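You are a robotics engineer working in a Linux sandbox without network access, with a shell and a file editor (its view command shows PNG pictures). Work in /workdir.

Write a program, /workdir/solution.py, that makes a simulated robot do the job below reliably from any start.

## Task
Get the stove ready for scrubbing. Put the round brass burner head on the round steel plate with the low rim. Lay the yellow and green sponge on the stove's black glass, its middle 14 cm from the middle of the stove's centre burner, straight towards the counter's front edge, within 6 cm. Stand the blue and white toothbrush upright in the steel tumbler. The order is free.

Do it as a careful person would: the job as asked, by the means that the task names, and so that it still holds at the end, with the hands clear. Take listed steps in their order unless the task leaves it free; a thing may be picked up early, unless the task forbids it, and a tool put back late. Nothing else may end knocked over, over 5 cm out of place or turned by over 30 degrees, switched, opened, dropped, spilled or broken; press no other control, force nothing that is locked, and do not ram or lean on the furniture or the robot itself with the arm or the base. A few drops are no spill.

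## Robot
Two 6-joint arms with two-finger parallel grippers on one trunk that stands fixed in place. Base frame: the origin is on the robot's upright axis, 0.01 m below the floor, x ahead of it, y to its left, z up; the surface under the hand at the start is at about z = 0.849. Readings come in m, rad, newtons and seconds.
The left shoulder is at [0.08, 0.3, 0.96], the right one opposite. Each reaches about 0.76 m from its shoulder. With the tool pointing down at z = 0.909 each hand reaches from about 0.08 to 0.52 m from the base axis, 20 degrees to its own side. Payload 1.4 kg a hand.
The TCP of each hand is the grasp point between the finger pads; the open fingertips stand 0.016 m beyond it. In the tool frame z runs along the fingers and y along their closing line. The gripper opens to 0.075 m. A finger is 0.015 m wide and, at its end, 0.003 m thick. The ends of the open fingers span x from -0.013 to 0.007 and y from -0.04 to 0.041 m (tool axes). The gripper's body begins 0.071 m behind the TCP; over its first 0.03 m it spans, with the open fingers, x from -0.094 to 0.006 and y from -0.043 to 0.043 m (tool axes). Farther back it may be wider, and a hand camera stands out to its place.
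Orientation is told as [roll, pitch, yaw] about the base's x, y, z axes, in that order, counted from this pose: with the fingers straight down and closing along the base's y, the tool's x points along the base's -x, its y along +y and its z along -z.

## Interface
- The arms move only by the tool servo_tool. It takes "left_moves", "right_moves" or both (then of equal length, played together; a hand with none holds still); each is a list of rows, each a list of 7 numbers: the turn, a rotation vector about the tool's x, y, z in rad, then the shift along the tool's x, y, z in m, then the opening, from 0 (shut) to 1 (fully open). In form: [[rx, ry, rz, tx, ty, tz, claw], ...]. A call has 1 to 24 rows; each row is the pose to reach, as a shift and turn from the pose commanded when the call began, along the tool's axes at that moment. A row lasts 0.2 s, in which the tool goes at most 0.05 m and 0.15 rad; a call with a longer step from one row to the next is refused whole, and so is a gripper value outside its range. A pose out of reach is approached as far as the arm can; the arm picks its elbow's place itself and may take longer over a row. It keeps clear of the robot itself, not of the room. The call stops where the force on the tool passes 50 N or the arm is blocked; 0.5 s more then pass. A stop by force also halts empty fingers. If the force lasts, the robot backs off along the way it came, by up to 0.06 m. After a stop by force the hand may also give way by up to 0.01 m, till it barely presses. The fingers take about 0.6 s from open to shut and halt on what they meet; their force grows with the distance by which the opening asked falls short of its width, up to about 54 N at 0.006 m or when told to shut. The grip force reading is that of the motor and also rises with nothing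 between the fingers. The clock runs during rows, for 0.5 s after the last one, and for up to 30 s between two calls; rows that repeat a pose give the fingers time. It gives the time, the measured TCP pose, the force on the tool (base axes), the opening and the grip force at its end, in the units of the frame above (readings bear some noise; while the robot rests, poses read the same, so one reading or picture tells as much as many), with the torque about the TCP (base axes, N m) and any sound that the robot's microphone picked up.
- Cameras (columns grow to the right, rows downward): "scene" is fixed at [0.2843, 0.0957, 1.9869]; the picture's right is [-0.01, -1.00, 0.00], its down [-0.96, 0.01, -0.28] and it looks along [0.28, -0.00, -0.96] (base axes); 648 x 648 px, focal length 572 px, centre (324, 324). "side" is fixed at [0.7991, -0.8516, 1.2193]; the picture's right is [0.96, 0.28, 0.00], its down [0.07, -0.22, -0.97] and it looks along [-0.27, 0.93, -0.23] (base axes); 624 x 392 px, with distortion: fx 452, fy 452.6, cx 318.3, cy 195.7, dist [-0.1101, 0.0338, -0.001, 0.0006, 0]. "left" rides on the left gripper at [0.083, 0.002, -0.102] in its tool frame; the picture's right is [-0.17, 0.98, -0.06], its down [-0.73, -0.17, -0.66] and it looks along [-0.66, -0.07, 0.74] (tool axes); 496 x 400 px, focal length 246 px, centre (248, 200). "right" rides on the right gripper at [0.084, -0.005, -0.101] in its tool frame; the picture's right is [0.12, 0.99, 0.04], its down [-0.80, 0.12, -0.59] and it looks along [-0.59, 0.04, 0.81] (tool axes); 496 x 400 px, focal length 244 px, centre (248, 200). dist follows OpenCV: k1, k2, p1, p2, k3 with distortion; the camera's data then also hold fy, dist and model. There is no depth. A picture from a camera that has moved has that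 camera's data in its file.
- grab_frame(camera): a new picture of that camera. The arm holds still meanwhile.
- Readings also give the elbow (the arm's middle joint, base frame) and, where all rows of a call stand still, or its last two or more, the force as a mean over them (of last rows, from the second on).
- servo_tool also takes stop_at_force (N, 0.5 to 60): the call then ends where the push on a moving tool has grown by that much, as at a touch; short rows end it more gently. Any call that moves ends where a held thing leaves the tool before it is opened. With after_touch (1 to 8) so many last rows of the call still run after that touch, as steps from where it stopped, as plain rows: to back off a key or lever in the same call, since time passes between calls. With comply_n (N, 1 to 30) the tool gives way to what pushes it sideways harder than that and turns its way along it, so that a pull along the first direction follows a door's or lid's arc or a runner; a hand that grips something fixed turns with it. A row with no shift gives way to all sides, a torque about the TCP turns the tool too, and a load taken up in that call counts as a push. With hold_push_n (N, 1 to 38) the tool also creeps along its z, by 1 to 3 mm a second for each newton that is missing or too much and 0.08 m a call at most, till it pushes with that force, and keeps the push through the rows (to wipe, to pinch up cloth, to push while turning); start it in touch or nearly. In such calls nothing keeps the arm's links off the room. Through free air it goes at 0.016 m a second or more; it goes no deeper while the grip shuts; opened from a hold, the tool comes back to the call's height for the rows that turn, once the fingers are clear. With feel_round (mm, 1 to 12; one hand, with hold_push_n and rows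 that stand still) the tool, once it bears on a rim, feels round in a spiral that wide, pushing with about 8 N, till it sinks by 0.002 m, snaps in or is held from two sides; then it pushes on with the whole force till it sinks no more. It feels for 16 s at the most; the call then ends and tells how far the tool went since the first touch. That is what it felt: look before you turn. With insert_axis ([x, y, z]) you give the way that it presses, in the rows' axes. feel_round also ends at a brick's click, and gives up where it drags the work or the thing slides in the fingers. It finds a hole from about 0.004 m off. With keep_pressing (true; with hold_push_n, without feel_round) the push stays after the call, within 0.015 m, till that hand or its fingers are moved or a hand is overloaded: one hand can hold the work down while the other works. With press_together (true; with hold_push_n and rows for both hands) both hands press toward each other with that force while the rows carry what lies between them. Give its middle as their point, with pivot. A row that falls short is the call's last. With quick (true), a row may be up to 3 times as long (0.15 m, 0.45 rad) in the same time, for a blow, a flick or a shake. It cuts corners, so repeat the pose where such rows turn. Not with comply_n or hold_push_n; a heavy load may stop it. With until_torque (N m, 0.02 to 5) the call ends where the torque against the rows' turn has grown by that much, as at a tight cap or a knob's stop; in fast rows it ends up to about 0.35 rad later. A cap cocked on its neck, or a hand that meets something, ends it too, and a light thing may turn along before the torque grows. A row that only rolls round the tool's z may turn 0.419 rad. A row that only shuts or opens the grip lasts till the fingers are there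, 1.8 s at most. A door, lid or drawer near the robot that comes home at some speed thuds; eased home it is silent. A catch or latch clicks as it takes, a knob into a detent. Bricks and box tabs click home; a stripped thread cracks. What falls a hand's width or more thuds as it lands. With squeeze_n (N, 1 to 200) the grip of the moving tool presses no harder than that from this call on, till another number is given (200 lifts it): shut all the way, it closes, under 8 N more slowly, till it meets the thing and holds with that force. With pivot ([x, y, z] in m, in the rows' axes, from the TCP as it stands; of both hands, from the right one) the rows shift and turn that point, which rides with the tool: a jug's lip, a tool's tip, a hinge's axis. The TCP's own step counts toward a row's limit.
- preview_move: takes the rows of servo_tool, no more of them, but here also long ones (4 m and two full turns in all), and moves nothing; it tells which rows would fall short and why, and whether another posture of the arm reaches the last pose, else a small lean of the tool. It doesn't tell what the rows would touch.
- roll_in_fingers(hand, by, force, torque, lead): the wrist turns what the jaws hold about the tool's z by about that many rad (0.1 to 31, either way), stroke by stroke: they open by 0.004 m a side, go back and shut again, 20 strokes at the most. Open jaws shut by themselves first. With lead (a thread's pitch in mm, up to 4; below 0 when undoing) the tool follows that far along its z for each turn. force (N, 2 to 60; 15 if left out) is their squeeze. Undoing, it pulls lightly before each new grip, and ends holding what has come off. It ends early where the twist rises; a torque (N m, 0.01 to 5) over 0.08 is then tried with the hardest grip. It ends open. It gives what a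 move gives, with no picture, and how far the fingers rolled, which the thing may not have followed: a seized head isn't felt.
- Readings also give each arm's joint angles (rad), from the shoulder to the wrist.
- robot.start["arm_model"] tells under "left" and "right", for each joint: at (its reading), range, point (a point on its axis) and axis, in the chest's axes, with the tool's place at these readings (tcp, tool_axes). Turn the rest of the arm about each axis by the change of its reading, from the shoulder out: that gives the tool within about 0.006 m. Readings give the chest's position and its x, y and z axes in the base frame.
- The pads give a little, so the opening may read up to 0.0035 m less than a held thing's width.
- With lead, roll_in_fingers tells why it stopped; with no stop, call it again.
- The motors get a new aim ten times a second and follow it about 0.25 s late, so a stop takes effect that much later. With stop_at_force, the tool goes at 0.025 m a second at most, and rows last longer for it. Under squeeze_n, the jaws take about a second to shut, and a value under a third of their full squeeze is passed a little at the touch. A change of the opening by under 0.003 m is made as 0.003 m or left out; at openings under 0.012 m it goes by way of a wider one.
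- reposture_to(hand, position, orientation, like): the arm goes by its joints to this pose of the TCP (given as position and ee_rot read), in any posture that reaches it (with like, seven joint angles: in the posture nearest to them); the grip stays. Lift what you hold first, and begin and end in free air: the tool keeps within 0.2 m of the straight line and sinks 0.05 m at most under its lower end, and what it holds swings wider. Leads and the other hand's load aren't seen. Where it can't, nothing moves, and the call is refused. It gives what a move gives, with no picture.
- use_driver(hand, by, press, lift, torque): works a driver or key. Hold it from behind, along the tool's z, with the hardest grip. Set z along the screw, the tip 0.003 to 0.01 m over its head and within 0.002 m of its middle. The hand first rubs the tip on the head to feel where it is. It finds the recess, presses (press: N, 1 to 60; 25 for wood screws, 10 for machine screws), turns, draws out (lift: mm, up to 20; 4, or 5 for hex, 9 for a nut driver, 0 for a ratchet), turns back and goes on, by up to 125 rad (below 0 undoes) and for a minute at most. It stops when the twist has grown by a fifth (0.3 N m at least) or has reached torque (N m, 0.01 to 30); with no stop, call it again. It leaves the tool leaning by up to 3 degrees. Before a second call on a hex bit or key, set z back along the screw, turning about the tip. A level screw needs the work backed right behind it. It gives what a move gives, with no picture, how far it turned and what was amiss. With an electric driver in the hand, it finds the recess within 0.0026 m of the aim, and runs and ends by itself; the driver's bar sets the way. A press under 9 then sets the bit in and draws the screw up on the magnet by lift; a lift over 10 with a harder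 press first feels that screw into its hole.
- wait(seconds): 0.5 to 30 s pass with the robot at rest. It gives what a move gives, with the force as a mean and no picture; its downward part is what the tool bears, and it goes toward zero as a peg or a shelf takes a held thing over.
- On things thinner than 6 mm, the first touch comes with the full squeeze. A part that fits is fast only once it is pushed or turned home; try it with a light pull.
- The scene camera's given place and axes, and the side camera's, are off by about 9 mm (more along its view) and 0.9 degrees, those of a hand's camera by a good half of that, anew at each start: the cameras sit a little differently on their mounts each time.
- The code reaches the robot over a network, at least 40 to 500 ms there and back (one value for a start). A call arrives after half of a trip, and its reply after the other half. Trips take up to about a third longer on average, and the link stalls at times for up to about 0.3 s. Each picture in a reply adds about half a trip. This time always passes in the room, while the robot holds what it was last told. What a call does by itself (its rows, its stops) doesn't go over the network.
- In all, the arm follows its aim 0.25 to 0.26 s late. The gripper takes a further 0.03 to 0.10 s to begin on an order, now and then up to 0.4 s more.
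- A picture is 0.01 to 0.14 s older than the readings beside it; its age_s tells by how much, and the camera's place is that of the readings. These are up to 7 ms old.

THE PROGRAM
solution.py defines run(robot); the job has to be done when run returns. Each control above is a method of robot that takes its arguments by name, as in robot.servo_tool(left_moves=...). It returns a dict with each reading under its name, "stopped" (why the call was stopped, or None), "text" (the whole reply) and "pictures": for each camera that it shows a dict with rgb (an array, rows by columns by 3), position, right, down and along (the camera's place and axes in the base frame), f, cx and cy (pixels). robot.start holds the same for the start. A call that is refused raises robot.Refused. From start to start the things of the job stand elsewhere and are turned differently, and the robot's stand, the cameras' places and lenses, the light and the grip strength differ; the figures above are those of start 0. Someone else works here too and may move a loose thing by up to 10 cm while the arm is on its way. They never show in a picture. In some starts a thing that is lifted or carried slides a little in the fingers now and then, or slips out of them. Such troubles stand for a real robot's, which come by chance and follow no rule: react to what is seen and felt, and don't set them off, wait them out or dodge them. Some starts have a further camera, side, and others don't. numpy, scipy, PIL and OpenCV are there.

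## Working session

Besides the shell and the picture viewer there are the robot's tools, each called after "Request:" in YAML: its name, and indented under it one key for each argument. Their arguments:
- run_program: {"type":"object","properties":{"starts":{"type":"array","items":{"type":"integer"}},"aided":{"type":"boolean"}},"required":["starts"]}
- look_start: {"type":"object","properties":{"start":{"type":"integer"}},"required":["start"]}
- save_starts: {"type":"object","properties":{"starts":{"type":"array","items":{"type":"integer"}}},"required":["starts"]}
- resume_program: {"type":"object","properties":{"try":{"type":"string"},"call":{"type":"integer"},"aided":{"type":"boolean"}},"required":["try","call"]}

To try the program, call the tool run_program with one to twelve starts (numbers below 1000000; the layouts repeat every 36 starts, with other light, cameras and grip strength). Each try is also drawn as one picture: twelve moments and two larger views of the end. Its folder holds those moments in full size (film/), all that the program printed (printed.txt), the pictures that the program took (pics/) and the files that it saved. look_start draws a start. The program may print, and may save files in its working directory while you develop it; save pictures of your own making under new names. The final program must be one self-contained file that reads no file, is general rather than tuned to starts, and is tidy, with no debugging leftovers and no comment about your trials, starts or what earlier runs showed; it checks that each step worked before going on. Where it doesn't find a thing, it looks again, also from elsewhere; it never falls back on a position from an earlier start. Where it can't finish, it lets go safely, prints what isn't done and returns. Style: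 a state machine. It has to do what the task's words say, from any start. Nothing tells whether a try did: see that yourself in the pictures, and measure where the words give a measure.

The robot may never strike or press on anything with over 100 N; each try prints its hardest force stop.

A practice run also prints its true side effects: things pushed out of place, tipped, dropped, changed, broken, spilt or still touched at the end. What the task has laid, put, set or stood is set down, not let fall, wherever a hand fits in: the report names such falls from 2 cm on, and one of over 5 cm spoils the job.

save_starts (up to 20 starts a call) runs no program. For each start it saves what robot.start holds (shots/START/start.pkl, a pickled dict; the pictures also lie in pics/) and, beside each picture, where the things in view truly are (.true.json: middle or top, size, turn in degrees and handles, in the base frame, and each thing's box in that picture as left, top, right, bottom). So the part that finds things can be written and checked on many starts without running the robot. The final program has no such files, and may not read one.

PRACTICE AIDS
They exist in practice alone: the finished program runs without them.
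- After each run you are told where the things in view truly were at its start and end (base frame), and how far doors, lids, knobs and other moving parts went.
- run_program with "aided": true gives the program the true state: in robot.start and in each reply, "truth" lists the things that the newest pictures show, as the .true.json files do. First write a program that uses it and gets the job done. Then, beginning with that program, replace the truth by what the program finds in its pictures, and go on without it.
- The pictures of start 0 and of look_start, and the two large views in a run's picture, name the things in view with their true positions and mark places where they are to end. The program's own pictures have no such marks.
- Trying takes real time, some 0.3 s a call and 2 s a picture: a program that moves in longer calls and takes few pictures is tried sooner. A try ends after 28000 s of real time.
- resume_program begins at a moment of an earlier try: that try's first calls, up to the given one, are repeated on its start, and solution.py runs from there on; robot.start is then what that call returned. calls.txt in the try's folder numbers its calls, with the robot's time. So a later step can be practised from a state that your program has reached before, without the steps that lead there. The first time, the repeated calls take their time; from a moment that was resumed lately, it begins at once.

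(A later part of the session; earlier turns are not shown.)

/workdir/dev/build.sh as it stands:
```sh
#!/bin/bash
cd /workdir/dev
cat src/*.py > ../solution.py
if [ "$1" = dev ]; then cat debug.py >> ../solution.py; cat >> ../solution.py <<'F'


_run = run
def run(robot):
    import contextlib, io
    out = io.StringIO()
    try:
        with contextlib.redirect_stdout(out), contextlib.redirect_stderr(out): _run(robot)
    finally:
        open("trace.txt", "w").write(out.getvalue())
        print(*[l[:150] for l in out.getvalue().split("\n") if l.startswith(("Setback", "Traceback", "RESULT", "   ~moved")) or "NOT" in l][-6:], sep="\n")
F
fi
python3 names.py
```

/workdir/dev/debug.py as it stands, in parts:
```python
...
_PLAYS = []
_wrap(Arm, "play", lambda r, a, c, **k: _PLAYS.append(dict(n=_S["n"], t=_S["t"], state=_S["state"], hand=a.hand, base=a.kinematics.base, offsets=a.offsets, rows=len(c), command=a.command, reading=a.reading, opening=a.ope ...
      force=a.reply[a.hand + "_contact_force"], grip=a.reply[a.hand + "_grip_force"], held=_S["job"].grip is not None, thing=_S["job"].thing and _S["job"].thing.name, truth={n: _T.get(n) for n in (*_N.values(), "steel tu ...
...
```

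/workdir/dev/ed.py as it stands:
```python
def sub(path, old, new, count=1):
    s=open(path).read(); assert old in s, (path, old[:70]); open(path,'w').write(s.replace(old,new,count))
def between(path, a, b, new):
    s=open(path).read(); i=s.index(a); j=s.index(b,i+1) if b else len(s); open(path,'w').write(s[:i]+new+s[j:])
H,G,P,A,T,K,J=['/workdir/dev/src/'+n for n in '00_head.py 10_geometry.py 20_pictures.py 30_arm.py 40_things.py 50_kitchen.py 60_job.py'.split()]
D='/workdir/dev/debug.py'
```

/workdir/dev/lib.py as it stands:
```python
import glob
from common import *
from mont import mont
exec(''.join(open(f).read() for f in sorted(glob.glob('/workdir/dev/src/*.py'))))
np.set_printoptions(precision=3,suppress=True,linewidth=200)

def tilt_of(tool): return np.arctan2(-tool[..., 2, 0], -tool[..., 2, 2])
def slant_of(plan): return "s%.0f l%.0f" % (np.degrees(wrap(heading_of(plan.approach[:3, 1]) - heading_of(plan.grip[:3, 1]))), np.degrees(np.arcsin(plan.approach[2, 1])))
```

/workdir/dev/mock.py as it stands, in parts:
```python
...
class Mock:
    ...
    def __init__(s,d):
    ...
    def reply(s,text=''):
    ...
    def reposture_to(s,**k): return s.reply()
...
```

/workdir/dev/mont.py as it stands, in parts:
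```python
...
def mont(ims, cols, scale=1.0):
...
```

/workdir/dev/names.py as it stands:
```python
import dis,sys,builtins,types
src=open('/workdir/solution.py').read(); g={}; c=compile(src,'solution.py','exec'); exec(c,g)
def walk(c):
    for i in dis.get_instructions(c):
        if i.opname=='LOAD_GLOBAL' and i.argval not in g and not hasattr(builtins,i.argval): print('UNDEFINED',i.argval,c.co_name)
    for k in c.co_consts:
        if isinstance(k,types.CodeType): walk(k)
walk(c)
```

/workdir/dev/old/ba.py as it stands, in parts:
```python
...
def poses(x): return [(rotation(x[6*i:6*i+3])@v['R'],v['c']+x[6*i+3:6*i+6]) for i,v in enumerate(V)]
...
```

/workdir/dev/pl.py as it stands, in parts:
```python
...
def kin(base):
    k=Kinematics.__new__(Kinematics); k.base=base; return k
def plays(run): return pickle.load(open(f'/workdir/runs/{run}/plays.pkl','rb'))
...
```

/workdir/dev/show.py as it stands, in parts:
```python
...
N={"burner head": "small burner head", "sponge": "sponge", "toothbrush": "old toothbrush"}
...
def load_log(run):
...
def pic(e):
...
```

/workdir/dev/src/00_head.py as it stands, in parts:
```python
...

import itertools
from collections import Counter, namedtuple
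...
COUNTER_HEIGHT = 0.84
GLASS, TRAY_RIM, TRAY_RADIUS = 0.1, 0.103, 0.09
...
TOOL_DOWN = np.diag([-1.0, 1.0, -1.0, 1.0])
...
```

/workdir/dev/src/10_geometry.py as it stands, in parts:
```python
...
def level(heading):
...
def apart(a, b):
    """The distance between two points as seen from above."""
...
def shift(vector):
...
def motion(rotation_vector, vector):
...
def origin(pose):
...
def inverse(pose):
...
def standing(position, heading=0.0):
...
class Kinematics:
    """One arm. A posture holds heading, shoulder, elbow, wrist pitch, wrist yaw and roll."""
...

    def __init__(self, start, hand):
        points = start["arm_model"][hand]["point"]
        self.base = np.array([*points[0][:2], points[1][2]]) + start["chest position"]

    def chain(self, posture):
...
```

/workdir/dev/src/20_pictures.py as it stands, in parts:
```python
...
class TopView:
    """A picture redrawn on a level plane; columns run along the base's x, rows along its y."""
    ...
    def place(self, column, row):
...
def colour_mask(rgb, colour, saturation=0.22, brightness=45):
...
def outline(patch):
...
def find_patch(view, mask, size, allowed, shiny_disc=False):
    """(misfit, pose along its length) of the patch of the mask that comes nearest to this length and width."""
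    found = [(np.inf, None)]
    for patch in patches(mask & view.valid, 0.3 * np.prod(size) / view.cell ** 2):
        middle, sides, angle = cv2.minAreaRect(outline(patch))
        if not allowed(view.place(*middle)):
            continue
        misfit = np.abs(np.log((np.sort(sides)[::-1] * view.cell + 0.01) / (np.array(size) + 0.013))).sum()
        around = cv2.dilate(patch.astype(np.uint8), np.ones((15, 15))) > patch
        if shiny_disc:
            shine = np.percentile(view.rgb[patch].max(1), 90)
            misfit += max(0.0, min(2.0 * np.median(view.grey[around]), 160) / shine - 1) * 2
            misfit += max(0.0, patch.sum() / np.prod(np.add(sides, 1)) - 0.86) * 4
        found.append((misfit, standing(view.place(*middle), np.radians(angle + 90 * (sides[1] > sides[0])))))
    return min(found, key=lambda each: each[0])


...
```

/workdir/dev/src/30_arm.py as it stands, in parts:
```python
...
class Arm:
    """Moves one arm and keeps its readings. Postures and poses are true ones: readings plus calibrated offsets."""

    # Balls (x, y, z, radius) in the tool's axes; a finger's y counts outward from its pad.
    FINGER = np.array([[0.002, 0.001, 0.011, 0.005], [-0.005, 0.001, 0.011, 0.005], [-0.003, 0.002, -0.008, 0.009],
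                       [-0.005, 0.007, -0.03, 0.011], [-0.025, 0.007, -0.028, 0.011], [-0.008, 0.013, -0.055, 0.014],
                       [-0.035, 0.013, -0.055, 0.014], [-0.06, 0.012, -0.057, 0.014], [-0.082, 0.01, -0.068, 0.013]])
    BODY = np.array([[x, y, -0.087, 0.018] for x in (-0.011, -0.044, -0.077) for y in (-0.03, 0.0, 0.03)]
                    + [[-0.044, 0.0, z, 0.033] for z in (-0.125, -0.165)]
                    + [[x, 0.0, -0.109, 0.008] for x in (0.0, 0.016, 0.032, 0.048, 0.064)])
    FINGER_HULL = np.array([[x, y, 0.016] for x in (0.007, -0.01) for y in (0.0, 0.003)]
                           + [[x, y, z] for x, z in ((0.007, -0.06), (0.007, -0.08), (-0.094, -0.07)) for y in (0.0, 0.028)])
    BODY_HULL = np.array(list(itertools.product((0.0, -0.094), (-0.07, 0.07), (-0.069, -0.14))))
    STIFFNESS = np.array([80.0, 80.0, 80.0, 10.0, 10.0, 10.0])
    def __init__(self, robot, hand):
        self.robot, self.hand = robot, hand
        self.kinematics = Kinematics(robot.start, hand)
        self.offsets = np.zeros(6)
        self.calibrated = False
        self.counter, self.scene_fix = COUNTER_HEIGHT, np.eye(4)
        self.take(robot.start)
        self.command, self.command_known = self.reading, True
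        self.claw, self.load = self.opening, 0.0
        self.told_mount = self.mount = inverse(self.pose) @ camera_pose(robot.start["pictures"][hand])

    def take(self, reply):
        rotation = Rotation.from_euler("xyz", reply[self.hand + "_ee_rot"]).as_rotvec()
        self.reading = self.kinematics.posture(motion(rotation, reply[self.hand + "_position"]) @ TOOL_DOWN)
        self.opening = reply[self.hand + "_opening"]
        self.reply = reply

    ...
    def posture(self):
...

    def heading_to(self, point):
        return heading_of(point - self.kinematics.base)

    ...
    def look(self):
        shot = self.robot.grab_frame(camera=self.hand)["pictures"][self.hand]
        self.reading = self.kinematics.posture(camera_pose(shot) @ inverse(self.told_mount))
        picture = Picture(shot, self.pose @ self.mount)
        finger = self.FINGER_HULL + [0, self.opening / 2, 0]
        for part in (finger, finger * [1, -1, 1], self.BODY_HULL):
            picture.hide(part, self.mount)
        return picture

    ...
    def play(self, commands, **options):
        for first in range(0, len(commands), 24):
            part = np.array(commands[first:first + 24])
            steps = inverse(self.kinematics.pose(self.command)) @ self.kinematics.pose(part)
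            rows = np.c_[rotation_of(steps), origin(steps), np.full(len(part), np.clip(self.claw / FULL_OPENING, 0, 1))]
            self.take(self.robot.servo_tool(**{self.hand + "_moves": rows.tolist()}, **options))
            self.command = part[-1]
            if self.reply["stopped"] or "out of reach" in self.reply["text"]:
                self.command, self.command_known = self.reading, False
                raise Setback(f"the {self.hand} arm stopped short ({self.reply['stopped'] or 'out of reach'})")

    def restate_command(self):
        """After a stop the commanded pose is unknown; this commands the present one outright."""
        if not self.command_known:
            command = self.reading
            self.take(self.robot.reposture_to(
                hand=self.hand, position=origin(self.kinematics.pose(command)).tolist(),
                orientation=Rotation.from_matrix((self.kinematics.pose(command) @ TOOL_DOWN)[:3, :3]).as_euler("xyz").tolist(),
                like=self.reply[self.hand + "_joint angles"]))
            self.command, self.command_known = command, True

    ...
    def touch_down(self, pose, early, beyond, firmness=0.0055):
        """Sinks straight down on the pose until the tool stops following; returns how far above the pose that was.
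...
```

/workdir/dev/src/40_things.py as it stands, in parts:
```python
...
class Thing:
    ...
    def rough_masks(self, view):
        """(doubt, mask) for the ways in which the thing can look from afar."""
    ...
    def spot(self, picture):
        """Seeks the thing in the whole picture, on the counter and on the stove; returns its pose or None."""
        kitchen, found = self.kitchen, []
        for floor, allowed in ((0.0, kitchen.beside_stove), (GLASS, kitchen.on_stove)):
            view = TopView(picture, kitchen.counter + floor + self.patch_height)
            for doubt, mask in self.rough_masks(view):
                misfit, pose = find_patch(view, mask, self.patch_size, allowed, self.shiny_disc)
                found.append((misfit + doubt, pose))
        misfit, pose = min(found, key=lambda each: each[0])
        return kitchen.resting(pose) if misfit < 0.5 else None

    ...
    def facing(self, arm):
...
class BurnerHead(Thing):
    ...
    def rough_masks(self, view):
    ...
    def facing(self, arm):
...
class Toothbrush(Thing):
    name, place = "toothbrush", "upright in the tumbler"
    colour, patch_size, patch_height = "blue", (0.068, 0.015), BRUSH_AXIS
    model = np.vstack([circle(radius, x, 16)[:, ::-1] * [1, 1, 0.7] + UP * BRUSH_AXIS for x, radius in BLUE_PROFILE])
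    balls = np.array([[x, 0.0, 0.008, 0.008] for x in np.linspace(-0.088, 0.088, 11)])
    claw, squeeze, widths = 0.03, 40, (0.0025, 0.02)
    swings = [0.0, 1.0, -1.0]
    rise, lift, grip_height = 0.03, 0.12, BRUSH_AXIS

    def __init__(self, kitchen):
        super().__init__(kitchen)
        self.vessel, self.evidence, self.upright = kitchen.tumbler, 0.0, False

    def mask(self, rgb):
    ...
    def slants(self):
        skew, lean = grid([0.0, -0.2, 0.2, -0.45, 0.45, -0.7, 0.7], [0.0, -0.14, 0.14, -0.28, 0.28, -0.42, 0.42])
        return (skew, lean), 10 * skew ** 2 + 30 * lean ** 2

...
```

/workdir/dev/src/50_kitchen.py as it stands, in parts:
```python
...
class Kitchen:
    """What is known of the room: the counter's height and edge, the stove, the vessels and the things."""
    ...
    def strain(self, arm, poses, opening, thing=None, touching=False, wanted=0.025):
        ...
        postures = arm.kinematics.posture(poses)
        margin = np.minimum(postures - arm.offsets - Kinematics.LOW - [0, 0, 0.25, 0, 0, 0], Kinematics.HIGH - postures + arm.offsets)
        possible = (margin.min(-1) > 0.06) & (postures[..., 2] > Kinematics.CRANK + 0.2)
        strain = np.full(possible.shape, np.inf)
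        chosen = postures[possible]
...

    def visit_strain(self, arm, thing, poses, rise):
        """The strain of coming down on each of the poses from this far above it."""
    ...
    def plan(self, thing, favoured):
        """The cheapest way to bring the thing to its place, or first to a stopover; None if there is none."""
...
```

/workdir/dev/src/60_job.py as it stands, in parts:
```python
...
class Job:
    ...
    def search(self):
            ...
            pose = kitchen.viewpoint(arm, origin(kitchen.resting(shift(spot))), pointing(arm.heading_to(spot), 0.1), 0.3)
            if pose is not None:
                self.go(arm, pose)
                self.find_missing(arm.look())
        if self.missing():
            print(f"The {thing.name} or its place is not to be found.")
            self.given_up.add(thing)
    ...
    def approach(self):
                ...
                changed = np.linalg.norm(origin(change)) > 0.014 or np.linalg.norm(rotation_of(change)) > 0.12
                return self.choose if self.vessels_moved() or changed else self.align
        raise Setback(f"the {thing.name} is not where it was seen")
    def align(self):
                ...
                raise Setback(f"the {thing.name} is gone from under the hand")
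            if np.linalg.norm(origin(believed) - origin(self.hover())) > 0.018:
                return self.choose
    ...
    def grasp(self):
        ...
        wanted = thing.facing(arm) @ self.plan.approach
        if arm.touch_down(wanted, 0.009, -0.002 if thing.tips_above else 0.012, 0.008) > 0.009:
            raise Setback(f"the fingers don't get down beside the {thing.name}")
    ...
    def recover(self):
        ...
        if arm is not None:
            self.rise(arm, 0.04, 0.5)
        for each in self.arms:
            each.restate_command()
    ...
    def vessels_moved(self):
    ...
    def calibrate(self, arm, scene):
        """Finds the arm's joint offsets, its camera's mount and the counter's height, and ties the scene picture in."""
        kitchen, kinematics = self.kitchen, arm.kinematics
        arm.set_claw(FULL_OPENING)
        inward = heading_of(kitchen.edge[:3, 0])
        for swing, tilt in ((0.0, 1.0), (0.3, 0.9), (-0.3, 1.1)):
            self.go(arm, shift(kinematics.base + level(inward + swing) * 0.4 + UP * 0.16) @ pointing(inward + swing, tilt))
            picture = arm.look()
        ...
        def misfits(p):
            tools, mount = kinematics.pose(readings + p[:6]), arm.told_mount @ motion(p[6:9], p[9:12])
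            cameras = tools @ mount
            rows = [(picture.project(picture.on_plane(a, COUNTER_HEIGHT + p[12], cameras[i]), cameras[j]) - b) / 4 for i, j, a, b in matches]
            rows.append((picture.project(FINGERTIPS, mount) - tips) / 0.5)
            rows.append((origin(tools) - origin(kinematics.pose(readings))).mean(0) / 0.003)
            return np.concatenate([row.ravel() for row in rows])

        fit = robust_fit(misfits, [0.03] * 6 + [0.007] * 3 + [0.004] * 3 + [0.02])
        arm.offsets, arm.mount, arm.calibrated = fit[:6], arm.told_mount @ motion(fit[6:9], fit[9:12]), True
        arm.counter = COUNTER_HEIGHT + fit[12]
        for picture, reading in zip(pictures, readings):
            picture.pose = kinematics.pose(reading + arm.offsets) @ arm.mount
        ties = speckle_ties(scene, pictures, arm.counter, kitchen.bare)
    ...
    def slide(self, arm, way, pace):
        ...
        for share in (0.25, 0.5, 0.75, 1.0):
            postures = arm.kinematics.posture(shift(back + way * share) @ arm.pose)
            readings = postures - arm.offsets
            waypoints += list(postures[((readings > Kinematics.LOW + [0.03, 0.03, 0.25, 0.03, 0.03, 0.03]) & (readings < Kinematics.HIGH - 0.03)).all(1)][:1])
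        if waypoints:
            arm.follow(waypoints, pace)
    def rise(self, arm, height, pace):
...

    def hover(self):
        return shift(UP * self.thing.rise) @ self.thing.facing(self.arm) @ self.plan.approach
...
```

```bash
cd /workdir/dev; cat mock.py m2.sh t.py; sed 's/  */ /g' ../runs/010_start2/trace.txt | grep -v follow | cut -c1-220 | tail -42 | head -22
```

```text
"""Kinematic mock: true perception, exact motion. mock.py first last step [jitter]"""
from t import *
import io,contextlib,traceback
class Refused(Exception): pass
class Mock:
    Refused=Refused
    def __init__(s,d):
        s.start=d; s.kin={h:Kinematics(d,h) for h in ('left','right')}; s.open={h:.075 for h in s.kin}; s.n=0
        s.pose={h:motion(Rotation.from_euler('xyz',d[h+'_ee_rot']).as_rotvec(),d[h+'_position'])@TOOL_DOWN for h in s.kin}
        s.mount={h:inverse(s.pose[h])@camera_pose(d['pictures'][h]) for h in s.kin}; s.worst=(9,''); s.held=None; s.out=0
    def reply(s,text=''):
        r=dict(stopped=None,text=text); s.n+=1
        for h,p in s.pose.items():
            r.update({h+'_position':origin(p).copy(),h+'_ee_rot':Rotation.from_matrix((p@TOOL_DOWN)[:3,:3]).as_euler('xyz'),h+'_opening':s.open[h],h+'_joint angles':[0]*7})
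        return r
    def reposture_to(s,**k): return s.reply()
    def servo_tool(s,left_moves=None,right_moves=None,**k):
        h='left' if left_moves else 'right'; rows=left_moves or right_moves; p0=prev=s.pose[h]; text=''; j=s.job; arm=j.arms[h=='right']
        for r in rows:
            p=p0@motion(r[:3],r[3:6]); st=inverse(prev)@p; prev=p
            if np.linalg.norm(origin(st))>.05 or np.linalg.norm(rotation_of(st))>.15: raise Refused('long row')
            q=s.kin[h].posture(p)
            if (q<Kinematics.LOW+[0,0,.001,0,0,0]).any() or (q>Kinematics.HIGH).any(): text='out of reach'; break
            s.pose[h]=p
            if s.held and arm is j.arm: s.held[0].pose=p@s.held[1]; s.out=max(s.out,-local(s.true.edge,origin(s.held[0].pose))[0])
            th=j.thing and s.true.things[j.kitchen.things.index(j.thing)]
            room=float(s.true.clearance(arm,q,s.open[h],th,None,True))
            if s.n>0 and room<s.worst[0]: s.worst=(room,[f.name for f in traceback.extract_stack() if hasattr(Job,f.name)][1]+(':'+th.name[:2] if th else ''))
        o=rows[-1][6]*.075
        if o==0 and not s.held:
            th=s.true.things[j.kitchen.things.index(j.thing)]; s.held=(th,inverse(j.plan.grip)); s.open[h]=np.mean(th.widths)
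        elif o>0:
            s.open[h]=o
            if s.held and arm is j.arm:
                th=s.held[0]; s.held=None; s.legs.append(th.name[:2]+h[0])
                th.pose=None if th.pose[2,0]>.8 else s.true.resting(standing(carry(th.pose,th.balls[:,:3]).mean(0),heading_of(th.pose[:3,0])))
        return s.reply(text)
    def grab_frame(s,camera):
        sh=dict(s.start['pictures'][camera]); sh['rgb']=np.full((8,8,3),99,np.uint8)
        if camera!='scene':
            c=s.pose[camera]@s.mount[camera]; sh.update(position=origin(c),right=c[:3,0],down=c[:3,1],along=c[:3,2])
        return dict(pictures={camera:sh})
def twin(x): return (*M.true.things,*M.true.vessels)[(*x.kitchen.things,*x.kitchen.vessels).index(x)]
def find(t,p): t.pose=twin(t).pose; t.upright=t.pose is None
def aim(t,p): t.pose=twin(t).pose; return True
for c in (BurnerHead,Sponge,Toothbrush): c.find=find; c.aim=aim; c.held_grip=lambda t,p,tool,grip:grip; c.handle_shows=lambda *a:False
Vessel.spot=lambda v,*a,**k:twin(v).place
def fix(j,p): j.kitchen.stove,j.kitchen.edge,j.kitchen.counter=M.true.stove,M.true.edge,M.true.counter; return True
def touch(a,pose,*x,**k): a.follow(a.kinematics.posture(shift(np.outer(np.linspace(a.pose[2,3]-pose[2,3],0,6)[1:],UP))@pose)); return 0.
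def calib(j,a,scene):
    inward=heading_of(j.kitchen.edge[:3,0]); j.go(a,shift(a.kinematics.base+level(inward)*.4+UP*.16)@pointing(inward,1.0))
    ps=j.calibration_poses(a); assert len(ps)>=6
    for p in ps: j.go(a,p)
    a.calibrated=True; a.counter=M.true.counter
Arm.touch_down=touch; Arm.lag=lambda a,p:np.zeros(6); Arm.STIFFNESS=np.full(6,1e9); Job.calibrate=calib
def jitter(k,rng):
    for _ in range(200):
        x=(k.sponge,k.brush,k.tumbler,k.plate,k.head)[rng.choice(5,p=[.3,.3,.15,.1,.15])]; d=level(rng.uniform(0,7))*rng.uniform(.04,.1)
        if isinstance(x,Vessel):
            old=x.place; pts=old+d+circle(x.radius,.01); x.place=None; ok=k.distances(pts,None)[1].min()>.012 and k.bare(pts,.0).all(); x.place=old+d*ok
        else:
            p=shift(d)@x.pose@turn(2,rng.uniform(-.5,.5)); pts=carry(p,x.balls[:,:3])
            ok=(k.distances(pts,x)[1]-x.balls[:,3]).min()>.012 and ((k.from_stove(pts)<-.02).all() and apart(origin(p),origin(k.stove))>.125 if x is k.head else k.bare(pts,.015).all())
            if ok: x.pose=p
        if ok: return getattr(x,'name',None) or 'vessel%.2f'%x.radius
if __name__=='__main__':
    ff=Job.find_fixtures
    for s in range(*map(int,sys.argv[1:4])):
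        Job.find_fixtures=ff; _,k=world(s%36); Job.find_fixtures=fix
        moved=jitter(k,np.random.default_rng(s)) if s>=36 else ''
        M=Mock(load(s%36)[0]); M.true=k; M.legs=[]; M.job=j=Job(M); k.arms=j.arms; out=io.StringIO(); t0=time.time()
        with contextlib.redirect_stdout(out): j.run()
        bad=Counter(l for l in out.getvalue().split('\n') if l and ('NOT' in l or not l.startswith('The') or 'not' in l))
        if bad or M.worst[0]<.008 or M.out>0 or len(M.legs)>4 or len(sys.argv)>4: print(s,moved,*M.legs,'room %.0f %s'%(M.worst[0]*1000,M.worst[1]),'out %.0f'%(M.out*1000),dict(bad) or '',flush=True)
export OMP_NUM_THREADS=1; cd /workdir/dev; (python3 mock.py $1 $2 2 $3 > o0.txt 2>&1 &  python3 mock.py $(($1+1)) $2 2 $3 > o1.txt 2>&1; wait); if grep -q Traceback o0.txt o1.txt; then tail -n 8 o0.txt o1.txt; else sort -n o0.txt o1.txt; fi
from lib import *
import time,sys
class R:
    def __init__(s,d): s.start=d
def world(s):
    d,T=load(s); j=Job(R(d)); k=j.kitchen; h=k.counter=T['gas stove']['foot_top_z'][0]
    sh=d['pictures']['scene']; j.find_fixtures(Picture(sh,camera_pose(sh)))
    at=lambda n,z=0: np.array([*T[n]['centre'][:2],h+z]); thd=np.radians(T['gas stove']['yaw']+90)
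    st=standing(at('gas stove')+level(thd)*.034,thd); k.edge=shift(origin(st)-origin(k.stove))@k.edge; k.stove=st
    k.plate.place,k.tumbler.place=at('steel plate'),at('steel tumbler'); k.head.pose=standing(at('small burner head',.1))
    c=np.array(T['sponge']['corners']); e=max(c[0]-c[1],c[1]-c[2],key=lambda v:np.hypot(*v[:2])); k.sponge.pose=standing(at('sponge'),heading_of(e))
    k.brush.pose=standing(at('old toothbrush'),np.radians(T['old toothbrush']['yaw']))
    for a in j.arms:
        poses=[j.rest_pose(a,sw) for sw in np.arange(-.2,1.5,.1)]; a.reading=a.kinematics.posture(min(poses,key=lambda e:max(local(k.edge,origin(e))[0],-.18)))
    return j,k
if __name__=='__main__':
  for s in range(int(sys.argv[1]),36,2):
    j,k=world(s); o=[]; t0=time.time()
    for t in k.things:
        for leg in range(3):
            p=k.plan(t,None)
            if p is None: o.append(t.name[:2]+' NONE'); break
            if p.stopover is not None: o.append('relay%s%.1f(t%.0f %s)'%(p.arm.hand[0],p.cost,np.degrees(tilt_of(p.grip)),slant_of(p))); t.pose=p.stopover@inverse(p.grip); continue
            c,tg=k.best_target(p.arm,t,p.grip); o.append('%s %s %.1f %.0f>%.0f'%(t.name[:2],p.arm.hand[0],p.cost,np.degrees(tilt_of(p.grip)),np.degrees(tilt_of(tg)))+('' if np.allclose(p.grip,p.approach) else ' '+slant_of(p)))
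            t.pose=k.resting(standing(origin(tg@inverse(p.grip)@shift(UP*.016))))
            if t is k.sponge: o.append('d%.0f'%(1000*apart(origin(t.pose),k.sponge_goal())))
            break
        o.append('|')
    print(s,*o,'%.0fs'%(time.time()-t0),flush=True)
 held misfit 1.02 scale 0.996 open 0.0527 seen err [-32.3 -9.4 4.3] | assumed err [-30.6 -10. 7.4] | swing 6 slide [1.5 1.8 1.9]
TRANSPORT [call 251 t 819 cpu 57]
 target [ 16.2 889. 967.8] tilt 53 q [99. 39. 68. 23. 22. 18.] room 0.006
 held misfit 1.05 scale 0.996 open 0.0527 seen err [-32.6 -9.5 4.7] | assumed err [-30.9 -10.2 8. ] | swing 6 slide [1.5 1.8 2.1]
SET_DOWN [call 254 t 822 cpu 57]
 settle 0 miss [ 0.1 -0.7 0.2]
 touch 18.4 miss [18.2 -1.9 5.9] z: 1011.2/3 1008.8/2 1007.3/2 1005.1/5 1003.9/5
SURVEY [call 261 t 834 cpu 57]
 found plate [-18.1 -1.3] tumbler [-16.3 1.7] | burner err [-19.2 -5. 2.3] | sponge DONE err [-21.1 9. -10.2] | toothb err [-19.4 5.2 2.8] yaw 1
CHOOSE [call 264 t 841 cpu 59]
 plan toothbrush ('cost 12.42', 'left', 'tilt -16', 'x 0.019', 'q', array([ 48., 65., 40., 49., 13., -96.]), 'skew 26 lean -24', 'stop', None)
APPROACH [call 264 t 841 cpu 59]
 sight True [-28.3 5.3] ['0.79', '0.23']
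 aim True misfit 0.37 scale 1.003 err [-22.7 12.4 3.2] yaw 2
ALIGN [call 270 t 854 cpu 60]
 settle 0 miss [2.7 1. 1.9]
 aim True misfit 0.34 scale 1.000 err [-22.1 17.6 3.1] yaw 5
GRASP [call 273 t 860 cpu 60]
 touch -3.5 miss [ 0.8 0.7 -4.1] z: 888.6/-1 886.6/1 882.5/-0 878.1/-0 877.5/-0 875.5/0 872.9/3 872.9/2 872.9/2 872.8/4
Setback: the fingers missed the toothbrush
RECOVER [call 285 t 875 cpu 60]
SURVEY [call 286 t 877 cpu 60]
```

```bash
cd /workdir/dev; python3 - <<'E'
from ed import *
sub(G,'''    def __init__(self, start, hand):
        points = start["arm_model"][hand]["point"]
        self.base = np.array([*points[0][:2], points[1][2]]) + start["chest position"]
''','''    def __init__(self, base):
        self.base = base
''')
sub(A,'''    """Moves one arm and keeps its readings. Postures and poses are true ones: readings plus calibrated offsets."""''','''    """Moves one arm and keeps its readings.

    Reading and command are postures as the motors count them. All other postures and poses are true ones: the
    calibration adds an offset to each joint and shifts the base so that the TCP of the home posture stays in place.
    """''')
sub(A,'''        self.kinematics = Kinematics(robot.start, hand)
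        self.offsets = np.zeros(6)
''','''        points = robot.start["arm_model"][hand]["point"]
        base = np.array([*points[0][:2], points[1][2]]) + robot.start["chest position"]
        self.nominal = self.kinematics = Kinematics(base)
        self.offsets = np.zeros(6)
''')
sub(A,'''        self.command, self.command_known = self.reading, True
''','''        self.home = self.command = self.reading
        self.command_known = True
''')
sub(A,"self.reading = self.kinematics.posture(motion(","self.reading = self.nominal.posture(motion(")
sub(A,"self.reading = self.kinematics.posture(camera_pose","self.reading = self.nominal.posture(camera_pose")
sub(A,'''    def heading_to(self, point):''','''    def kinematics_with(self, offsets):
        shifted = origin(self.nominal.pose(self.home + offsets)) - origin(self.nominal.pose(self.home))
        return Kinematics(self.nominal.base - shifted)

    def leeway(self, poses):
        """How far each joint is from its limits. A nearly straight elbow, where readings go astray, counts as one."""
        postures = np.stack([self.kinematics.posture(poses) - self.offsets, self.nominal.posture(poses)])
        return np.minimum(postures - Kinematics.LOW - [0, 0, 0.27, 0, 0, 0], Kinematics.HIGH - postures).min(0)

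    def heading_to(self, point):''')
sub(A,'''            part = np.array(commands[first:first + 24])
            steps = inverse(self.kinematics.pose(self.command)) @ self.kinematics.pose(part)''','''            part = np.clip(commands[first:first + 24], Kinematics.LOW + [0, 0, 0.15, 0, 0, 0], Kinematics.HIGH)
            steps = inverse(self.nominal.pose(self.command)) @ self.nominal.pose(part)''')
between(A,"            command = self.reading\n","            self.command, self.command_known = command, True",'''            command, pose = self.reading, self.nominal.pose(self.reading) @ TOOL_DOWN
            angles = Rotation.from_matrix(pose[:3, :3]).as_euler("xyz")
            self.take(self.robot.reposture_to(hand=self.hand, position=origin(pose).tolist(), orientation=angles.tolist(),
                                              like=self.reply[self.hand + "_joint angles"]))
''')
sub(K,'''        margin = np.minimum(postures - arm.offsets - Kinematics.LOW - [0, 0, 0.25, 0, 0, 0], Kinematics.HIGH - postures + arm.offsets)
        possible = (margin.min(-1) > 0.06) & (postures[..., 2] > Kinematics.CRANK + 0.2)
''','''        margin = arm.leeway(poses)
        possible = margin.min(-1) > 0.06
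''')
sub(J,'''            postures = arm.kinematics.posture(shift(back + way * share) @ arm.pose)
            readings = postures - arm.offsets
            waypoints += list(postures[((readings > Kinematics.LOW + [0.03, 0.03, 0.25, 0.03, 0.03, 0.03]) & (readings < Kinematics.HIGH - 0.03)).all(1)][:1])
''','''            poses = shift(back + way * share) @ arm.pose
            waypoints += list(arm.kinematics.posture(poses[arm.leeway(poses).min(1) > 0.01][:1]))
''')
sub(J,'''        kitchen, kinematics = self.kitchen, arm.kinematics
''','''        kitchen = self.kitchen
''')
sub(J,"shift(kinematics.base + level(inward + swing)","shift(arm.kinematics.base + level(inward + swing)")
sub(J,'''            tools, mount = kinematics.pose(readings + p[:6]), arm.told_mount @ motion(p[6:9], p[9:12])
            cameras = tools @ mount
''','''            mount = arm.told_mount @ motion(p[6:9], p[9:12])
            cameras = arm.kinematics_with(p[:6]).pose(readings + p[:6]) @ mount
''')
sub(J,'''            rows.append((origin(tools) - origin(kinematics.pose(readings))).mean(0) / 0.003)
''','')
sub(J,"[0.03] * 6 + [0.007]","[0.01] * 3 + [0.04] * 3 + [0.007]")
sub(J,'''        arm.counter = COUNTER_HEIGHT + fit[12]
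''','''        arm.kinematics, arm.counter = arm.kinematics_with(arm.offsets), COUNTER_HEIGHT + fit[12]
''')
sub(J,"picture.pose = kinematics.pose(","picture.pose = arm.kinematics.pose(")
# re-plan when the grip has become harder
sub(J,'''                return self.choose if self.vessels_moved() or changed else self.align''','''                return self.choose if self.vessels_moved() or changed or self.plan_outdated() else self.align''')
sub(J,'''            if np.linalg.norm(origin(believed) - origin(self.hover())) > 0.018:''','''            if np.linalg.norm(origin(believed) - origin(self.hover())) > 0.018 or self.plan_outdated():''')
sub(J,'''    def hover(self):''','''    def plan_outdated(self):
        """Whether the planned grip has become much harder, now that the thing's place is better known."""
        pose = self.thing.facing(self.arm) @ self.plan.approach
        return self.kitchen.visit_strain(self.arm, self.thing, pose[None], self.thing.rise)[0] > self.plan.cost + 1

    def hover(self):''')
sub(J,'''        if arm.touch_down(wanted, 0.009, -0.002 if thing.tips_above else 0.012, 0.008) > 0.009:''','''        lifting = abs(wanted[2, 1]) * (thing.claw - np.mean(thing.widths)) / 2
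        if arm.touch_down(wanted, 0.009, -0.002 if thing.tips_above else 0.012, 0.008 + lifting) > 0.009:''')
sub(T,"claw, squeeze, widths = 0.03, 40,","claw, squeeze, widths = 0.044, 40,")
sub(T,"10 * skew ** 2 + 30 * lean ** 2","8 * skew ** 2 + 40 * lean ** 2")
sub(J,'''            self.rise(arm, 0.04, 0.5)
        for each in self.arms:''','''            with contextlib.suppress(Setback):
                self.rise(arm, 0.04, 0.5)
        for each in self.arms:''')
sub(H,"import itertools","import contextlib\nimport itertools")
sub('mock.py',"s.kin={h:Kinematics(d,h) for h in ('left','right')}","s.kin={h:Arm(s,h).nominal for h in ('left','right')}")
sub('pl.py',"k=Kinematics.__new__(Kinematics); k.base=base; return k","return Kinematics(base)")
sub(D,"base=a.kinematics.base,","base=a.nominal.base, true_base=a.kinematics.base,")
E
cat > heads.py <<'E'
from show import *
import re
for run in sys.argv[1:]:
  last=None
  for e in load_log(run):
    if e['cam']=='scene' and e['state']=='survey' and e['plate'] is not None:
        key=[e['truth'][n]['centre'] for n in N.values()]
        if key==last: continue
        last=key
        k=Kitchen([]); k.stove,k.edge,k.counter=e['stove'],e['edge'],e['counter']; p=pic(e); t=k.head; o=[]
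        for floor, allowed in ((0.0, k.beside_stove), (GLASS, k.on_stove)):
            view = TopView(p, k.counter + floor + t.patch_height)
            for doubt, mask in t.rough_masks(view):
                c=np.array(e['truth']['small burner head']['centre'])
                for near in (1,0):
                    m,pose=find_patch(view,mask,t.patch_size,lambda x:allowed(x) and (apart(x,c)<.04)==near,True)
                    if m<1: o.append('%s%.2f+%.2f'%('T' if near else 'f' if floor==0 else 'g',m,doubt))
        print(run,e['n'],*o)
E
python3 heads.py 009_start4 009_start2 007_start0 007_start8 009_start1
```

```text
009_start4 28 f0.32+0.00 f0.51+0.15 f0.50+0.25 T0.09+0.00 T0.14+0.10 T0.38+0.15
009_start4 60 T0.38+0.00 f0.32+0.00 T0.21+0.15 f0.50+0.15 T0.15+0.25 f0.49+0.25 g0.77+0.00 g0.99+0.10 g0.45+0.15
009_start4 130 T0.35+0.00 f0.36+0.00 T0.21+0.15 f0.52+0.15 T0.15+0.25 f0.49+0.25 g0.87+0.00 g0.94+0.10 g0.85+0.15 g0.77+0.25
009_start4 176 T0.44+0.00 f0.32+0.00 T0.21+0.15 f0.51+0.15 T0.15+0.25 f0.49+0.25 g0.86+0.00 g0.92+0.10 g0.86+0.15 g0.85+0.25
009_start2 28 f0.67+0.00 f0.62+0.15 f0.64+0.25 T0.07+0.00 T0.12+0.10 T0.02+0.15 T0.02+0.25
009_start2 65 T0.17+0.00 f0.82+0.00 T0.27+0.10 T0.11+0.15 f0.66+0.15 T0.03+0.25 f0.63+0.25 g0.85+0.25
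009_start2 97 T0.17+0.00 f0.79+0.00 T0.29+0.10 T0.10+0.15 f0.65+0.15 T0.04+0.25 f0.67+0.25
009_start2 121 T0.17+0.00 f0.82+0.00 T0.29+0.10 T0.10+0.15 f0.64+0.15 T0.03+0.25 f0.66+0.25
009_start2 144 T0.17+0.00 f0.72+0.00 T0.29+0.10 T0.10+0.15 f0.66+0.15 T0.03+0.25 f0.69+0.25
009_start2 178 T0.17+0.00 f0.82+0.00 T0.29+0.10 T0.10+0.15 f0.66+0.15 T0.02+0.25 f0.65+0.25
009_start2 210 T0.17+0.00 f0.77+0.00 T0.29+0.10 T0.10+0.15 f0.65+0.15 T0.05+0.25 f0.66+0.25
007_start0 28 f0.66+0.00 f0.52+0.15 f0.52+0.25 T0.05+0.00 T0.16+0.10 T0.02+0.15
007_start0 86 T0.16+0.00 f0.67+0.00 T0.27+0.10 T0.10+0.15 f0.53+0.15 T0.00+0.25 f0.50+0.25 g0.95+0.00 g0.92+0.15
007_start0 119 T0.16+0.00 f0.61+0.00 T0.27+0.10 T0.10+0.15 f0.49+0.15 T0.00+0.25 f0.52+0.25 g0.95+0.00 g0.92+0.15
007_start0 154 T0.15+0.00 f0.64+0.00 T0.27+0.10 T0.10+0.15 f0.55+0.15 T0.00+0.25 f0.53+0.25 g0.44+0.00 g0.39+0.10 g0.56+0.15 g0.96+0.25
007_start0 207 T0.18+0.00 f0.85+0.00 T0.28+0.10 T0.10+0.15 f0.54+0.15 T0.02+0.25 f0.49+0.25 g0.42+0.00 g0.48+0.15
007_start8 28 f0.85+0.00 f0.70+0.15 f0.71+0.25 T0.05+0.00 T0.07+0.10 T0.02+0.15 T0.02+0.25
007_start8 71 T0.26+0.00 f0.84+0.00 T0.18+0.15 f0.72+0.15 T0.10+0.25 f0.71+0.25 g0.99+0.15 g0.85+0.25
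007_start8 170 T0.29+0.00 f0.86+0.00 T0.65+0.10 T0.18+0.15 f0.71+0.15 T0.13+0.25 f0.71+0.25 g0.99+0.15 g0.78+0.25
007_start8 205 T0.29+0.00 f0.83+0.00 T0.65+0.10 T0.18+0.15 f0.71+0.15 T0.13+0.25 f0.71+0.25 g0.99+0.15 g0.83+0.25
009_start1 28 f0.70+0.00 f0.57+0.15 f0.34+0.25 T0.07+0.00 T0.11+0.10 T0.06+0.15 g0.88+0.25
009_start1 171 f0.69+0.00 f0.59+0.15 f0.41+0.25 T0.08+0.00 T0.12+0.10 T0.05+0.15 g0.96+0.25
```

```bash
cd /workdir/dev; python3 - <<'E'
from show import *
ims=[]
for run,ns in (('009_start4',(28,60)),('009_start2',(28,65)),('007_start0',(28,86)),('007_start8',(28,71)),('009_start1',(28,))):
  for e in load_log(run):
    if e['n'] in ns:
        p=pic(e); c=np.array(e['truth']['small burner head']['centre']); ims.append(TopView(p,c[2],c,.07,.001).rgb[...,::-1].astype(np.uint8))
        if e['n']==28:
            k=Kitchen([]); k.stove,k.edge,k.counter=e['stove'],e['edge'],e['counter']; v=TopView(p,k.counter+.012)
            m,pose=find_patch(v,colour_mask(v.rgb,'brass'),(.069,.069),k.beside_stove,True); ims.append(TopView(p,k.counter+.012,origin(pose),.07,.001).rgb[...,::-1].astype(np.uint8))
cv2.imwrite('m1.png',mont(ims,7,1))
E
```

```text
(no output)
```

View /workdir/dev/m1.png

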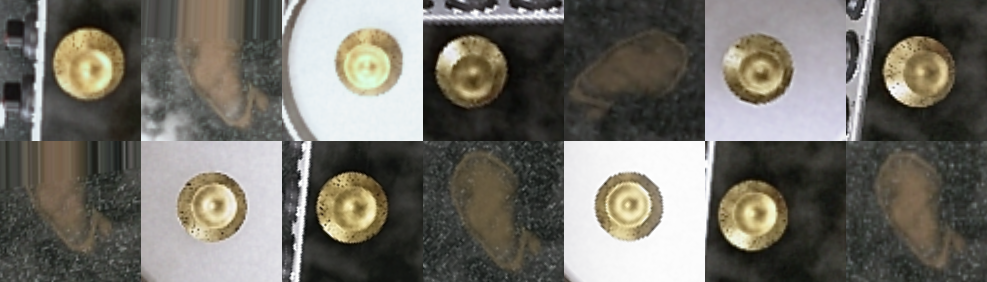

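```bash
cd /workdir/dev; python3 - <<'E'
from ed import *
between(P,"        around = cv2.dilate(patch.astype(np.uint8), np.ones((15, 15))) > patch\n","        found.append((misfit, standing(view.place",'''        if shiny_disc:
            hull = cv2.convexHull(outline(patch))
            roundness = cv2.contourArea(hull) / (np.pi * cv2.minEnclosingCircle(hull)[1] ** 2)
            contrast = view.grey[apart(view.points, view.place(*middle)) < 0.4 * min(sides) * view.cell + 0.002].std()
            misfit += max(0.0, 0.88 - roundness) + max(0.0, 1 - contrast / 20)
''')
sub(T,'''                found.append((misfit + doubt, pose))
        misfit, pose = min(found, key=lambda each: each[0])
''','''                if pose is not None:
                    expected = self.last_place is not None and apart(origin(pose), self.last_place) < 0.05
                    found.append((misfit + doubt - 0.2 * expected, pose))
        misfit, pose = min(found, key=lambda each: each[0])
''')
sub(T,"kitchen, found = self.kitchen, []","kitchen, found = self.kitchen, [(np.inf, None)]")
E
python3 heads.py 009_start4 007_start0 009_start1; ./build.sh dev
```

```text
009_start4 28 f0.90+0.15 f0.85+0.25 T0.11+0.00 T0.17+0.10 T0.58+0.15
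009_start4 60 T0.42+0.00 T0.21+0.15 f0.89+0.15 T0.15+0.25 f0.85+0.25 g0.99+0.00 g0.78+0.15
009_start4 130 T0.35+0.00 T0.21+0.15 f0.90+0.15 T0.15+0.25 f0.84+0.25
009_start4 176 T0.50+0.00 T0.21+0.15 f0.90+0.15 T0.15+0.25 f0.83+0.25
007_start0 28 f0.98+0.15 f0.71+0.25 T0.05+0.00 T0.22+0.10 T0.02+0.15 g0.92+0.25
007_start0 86 T0.16+0.00 T0.27+0.10 T0.10+0.15 T0.00+0.25 f0.86+0.25 g0.98+0.00 g0.30+0.25
007_start0 119 T0.16+0.00 f0.97+0.00 T0.27+0.10 T0.10+0.15 f0.98+0.15 T0.00+0.25 f0.76+0.25 g0.96+0.00 g0.98+0.15 g0.83+0.25
007_start0 154 T0.15+0.00 f0.98+0.00 T0.27+0.10 T0.10+0.15 T0.00+0.25 f0.93+0.25 g0.87+0.00 g0.75+0.10 g0.00+0.15 g0.08+0.25
007_start0 207 T0.18+0.00 T0.28+0.10 T0.10+0.15 T0.02+0.25 f0.64+0.25 g0.86+0.00 g0.90+0.15 g0.48+0.25
009_start1 28 f0.47+0.25 T0.07+0.00 T0.11+0.10 T0.21+0.15 g0.02+0.15 g0.06+0.25
009_start1 171 f0.65+0.25 T0.08+0.00 T0.14+0.10 T0.18+0.15 g0.10+0.15 g0.07+0.25
```

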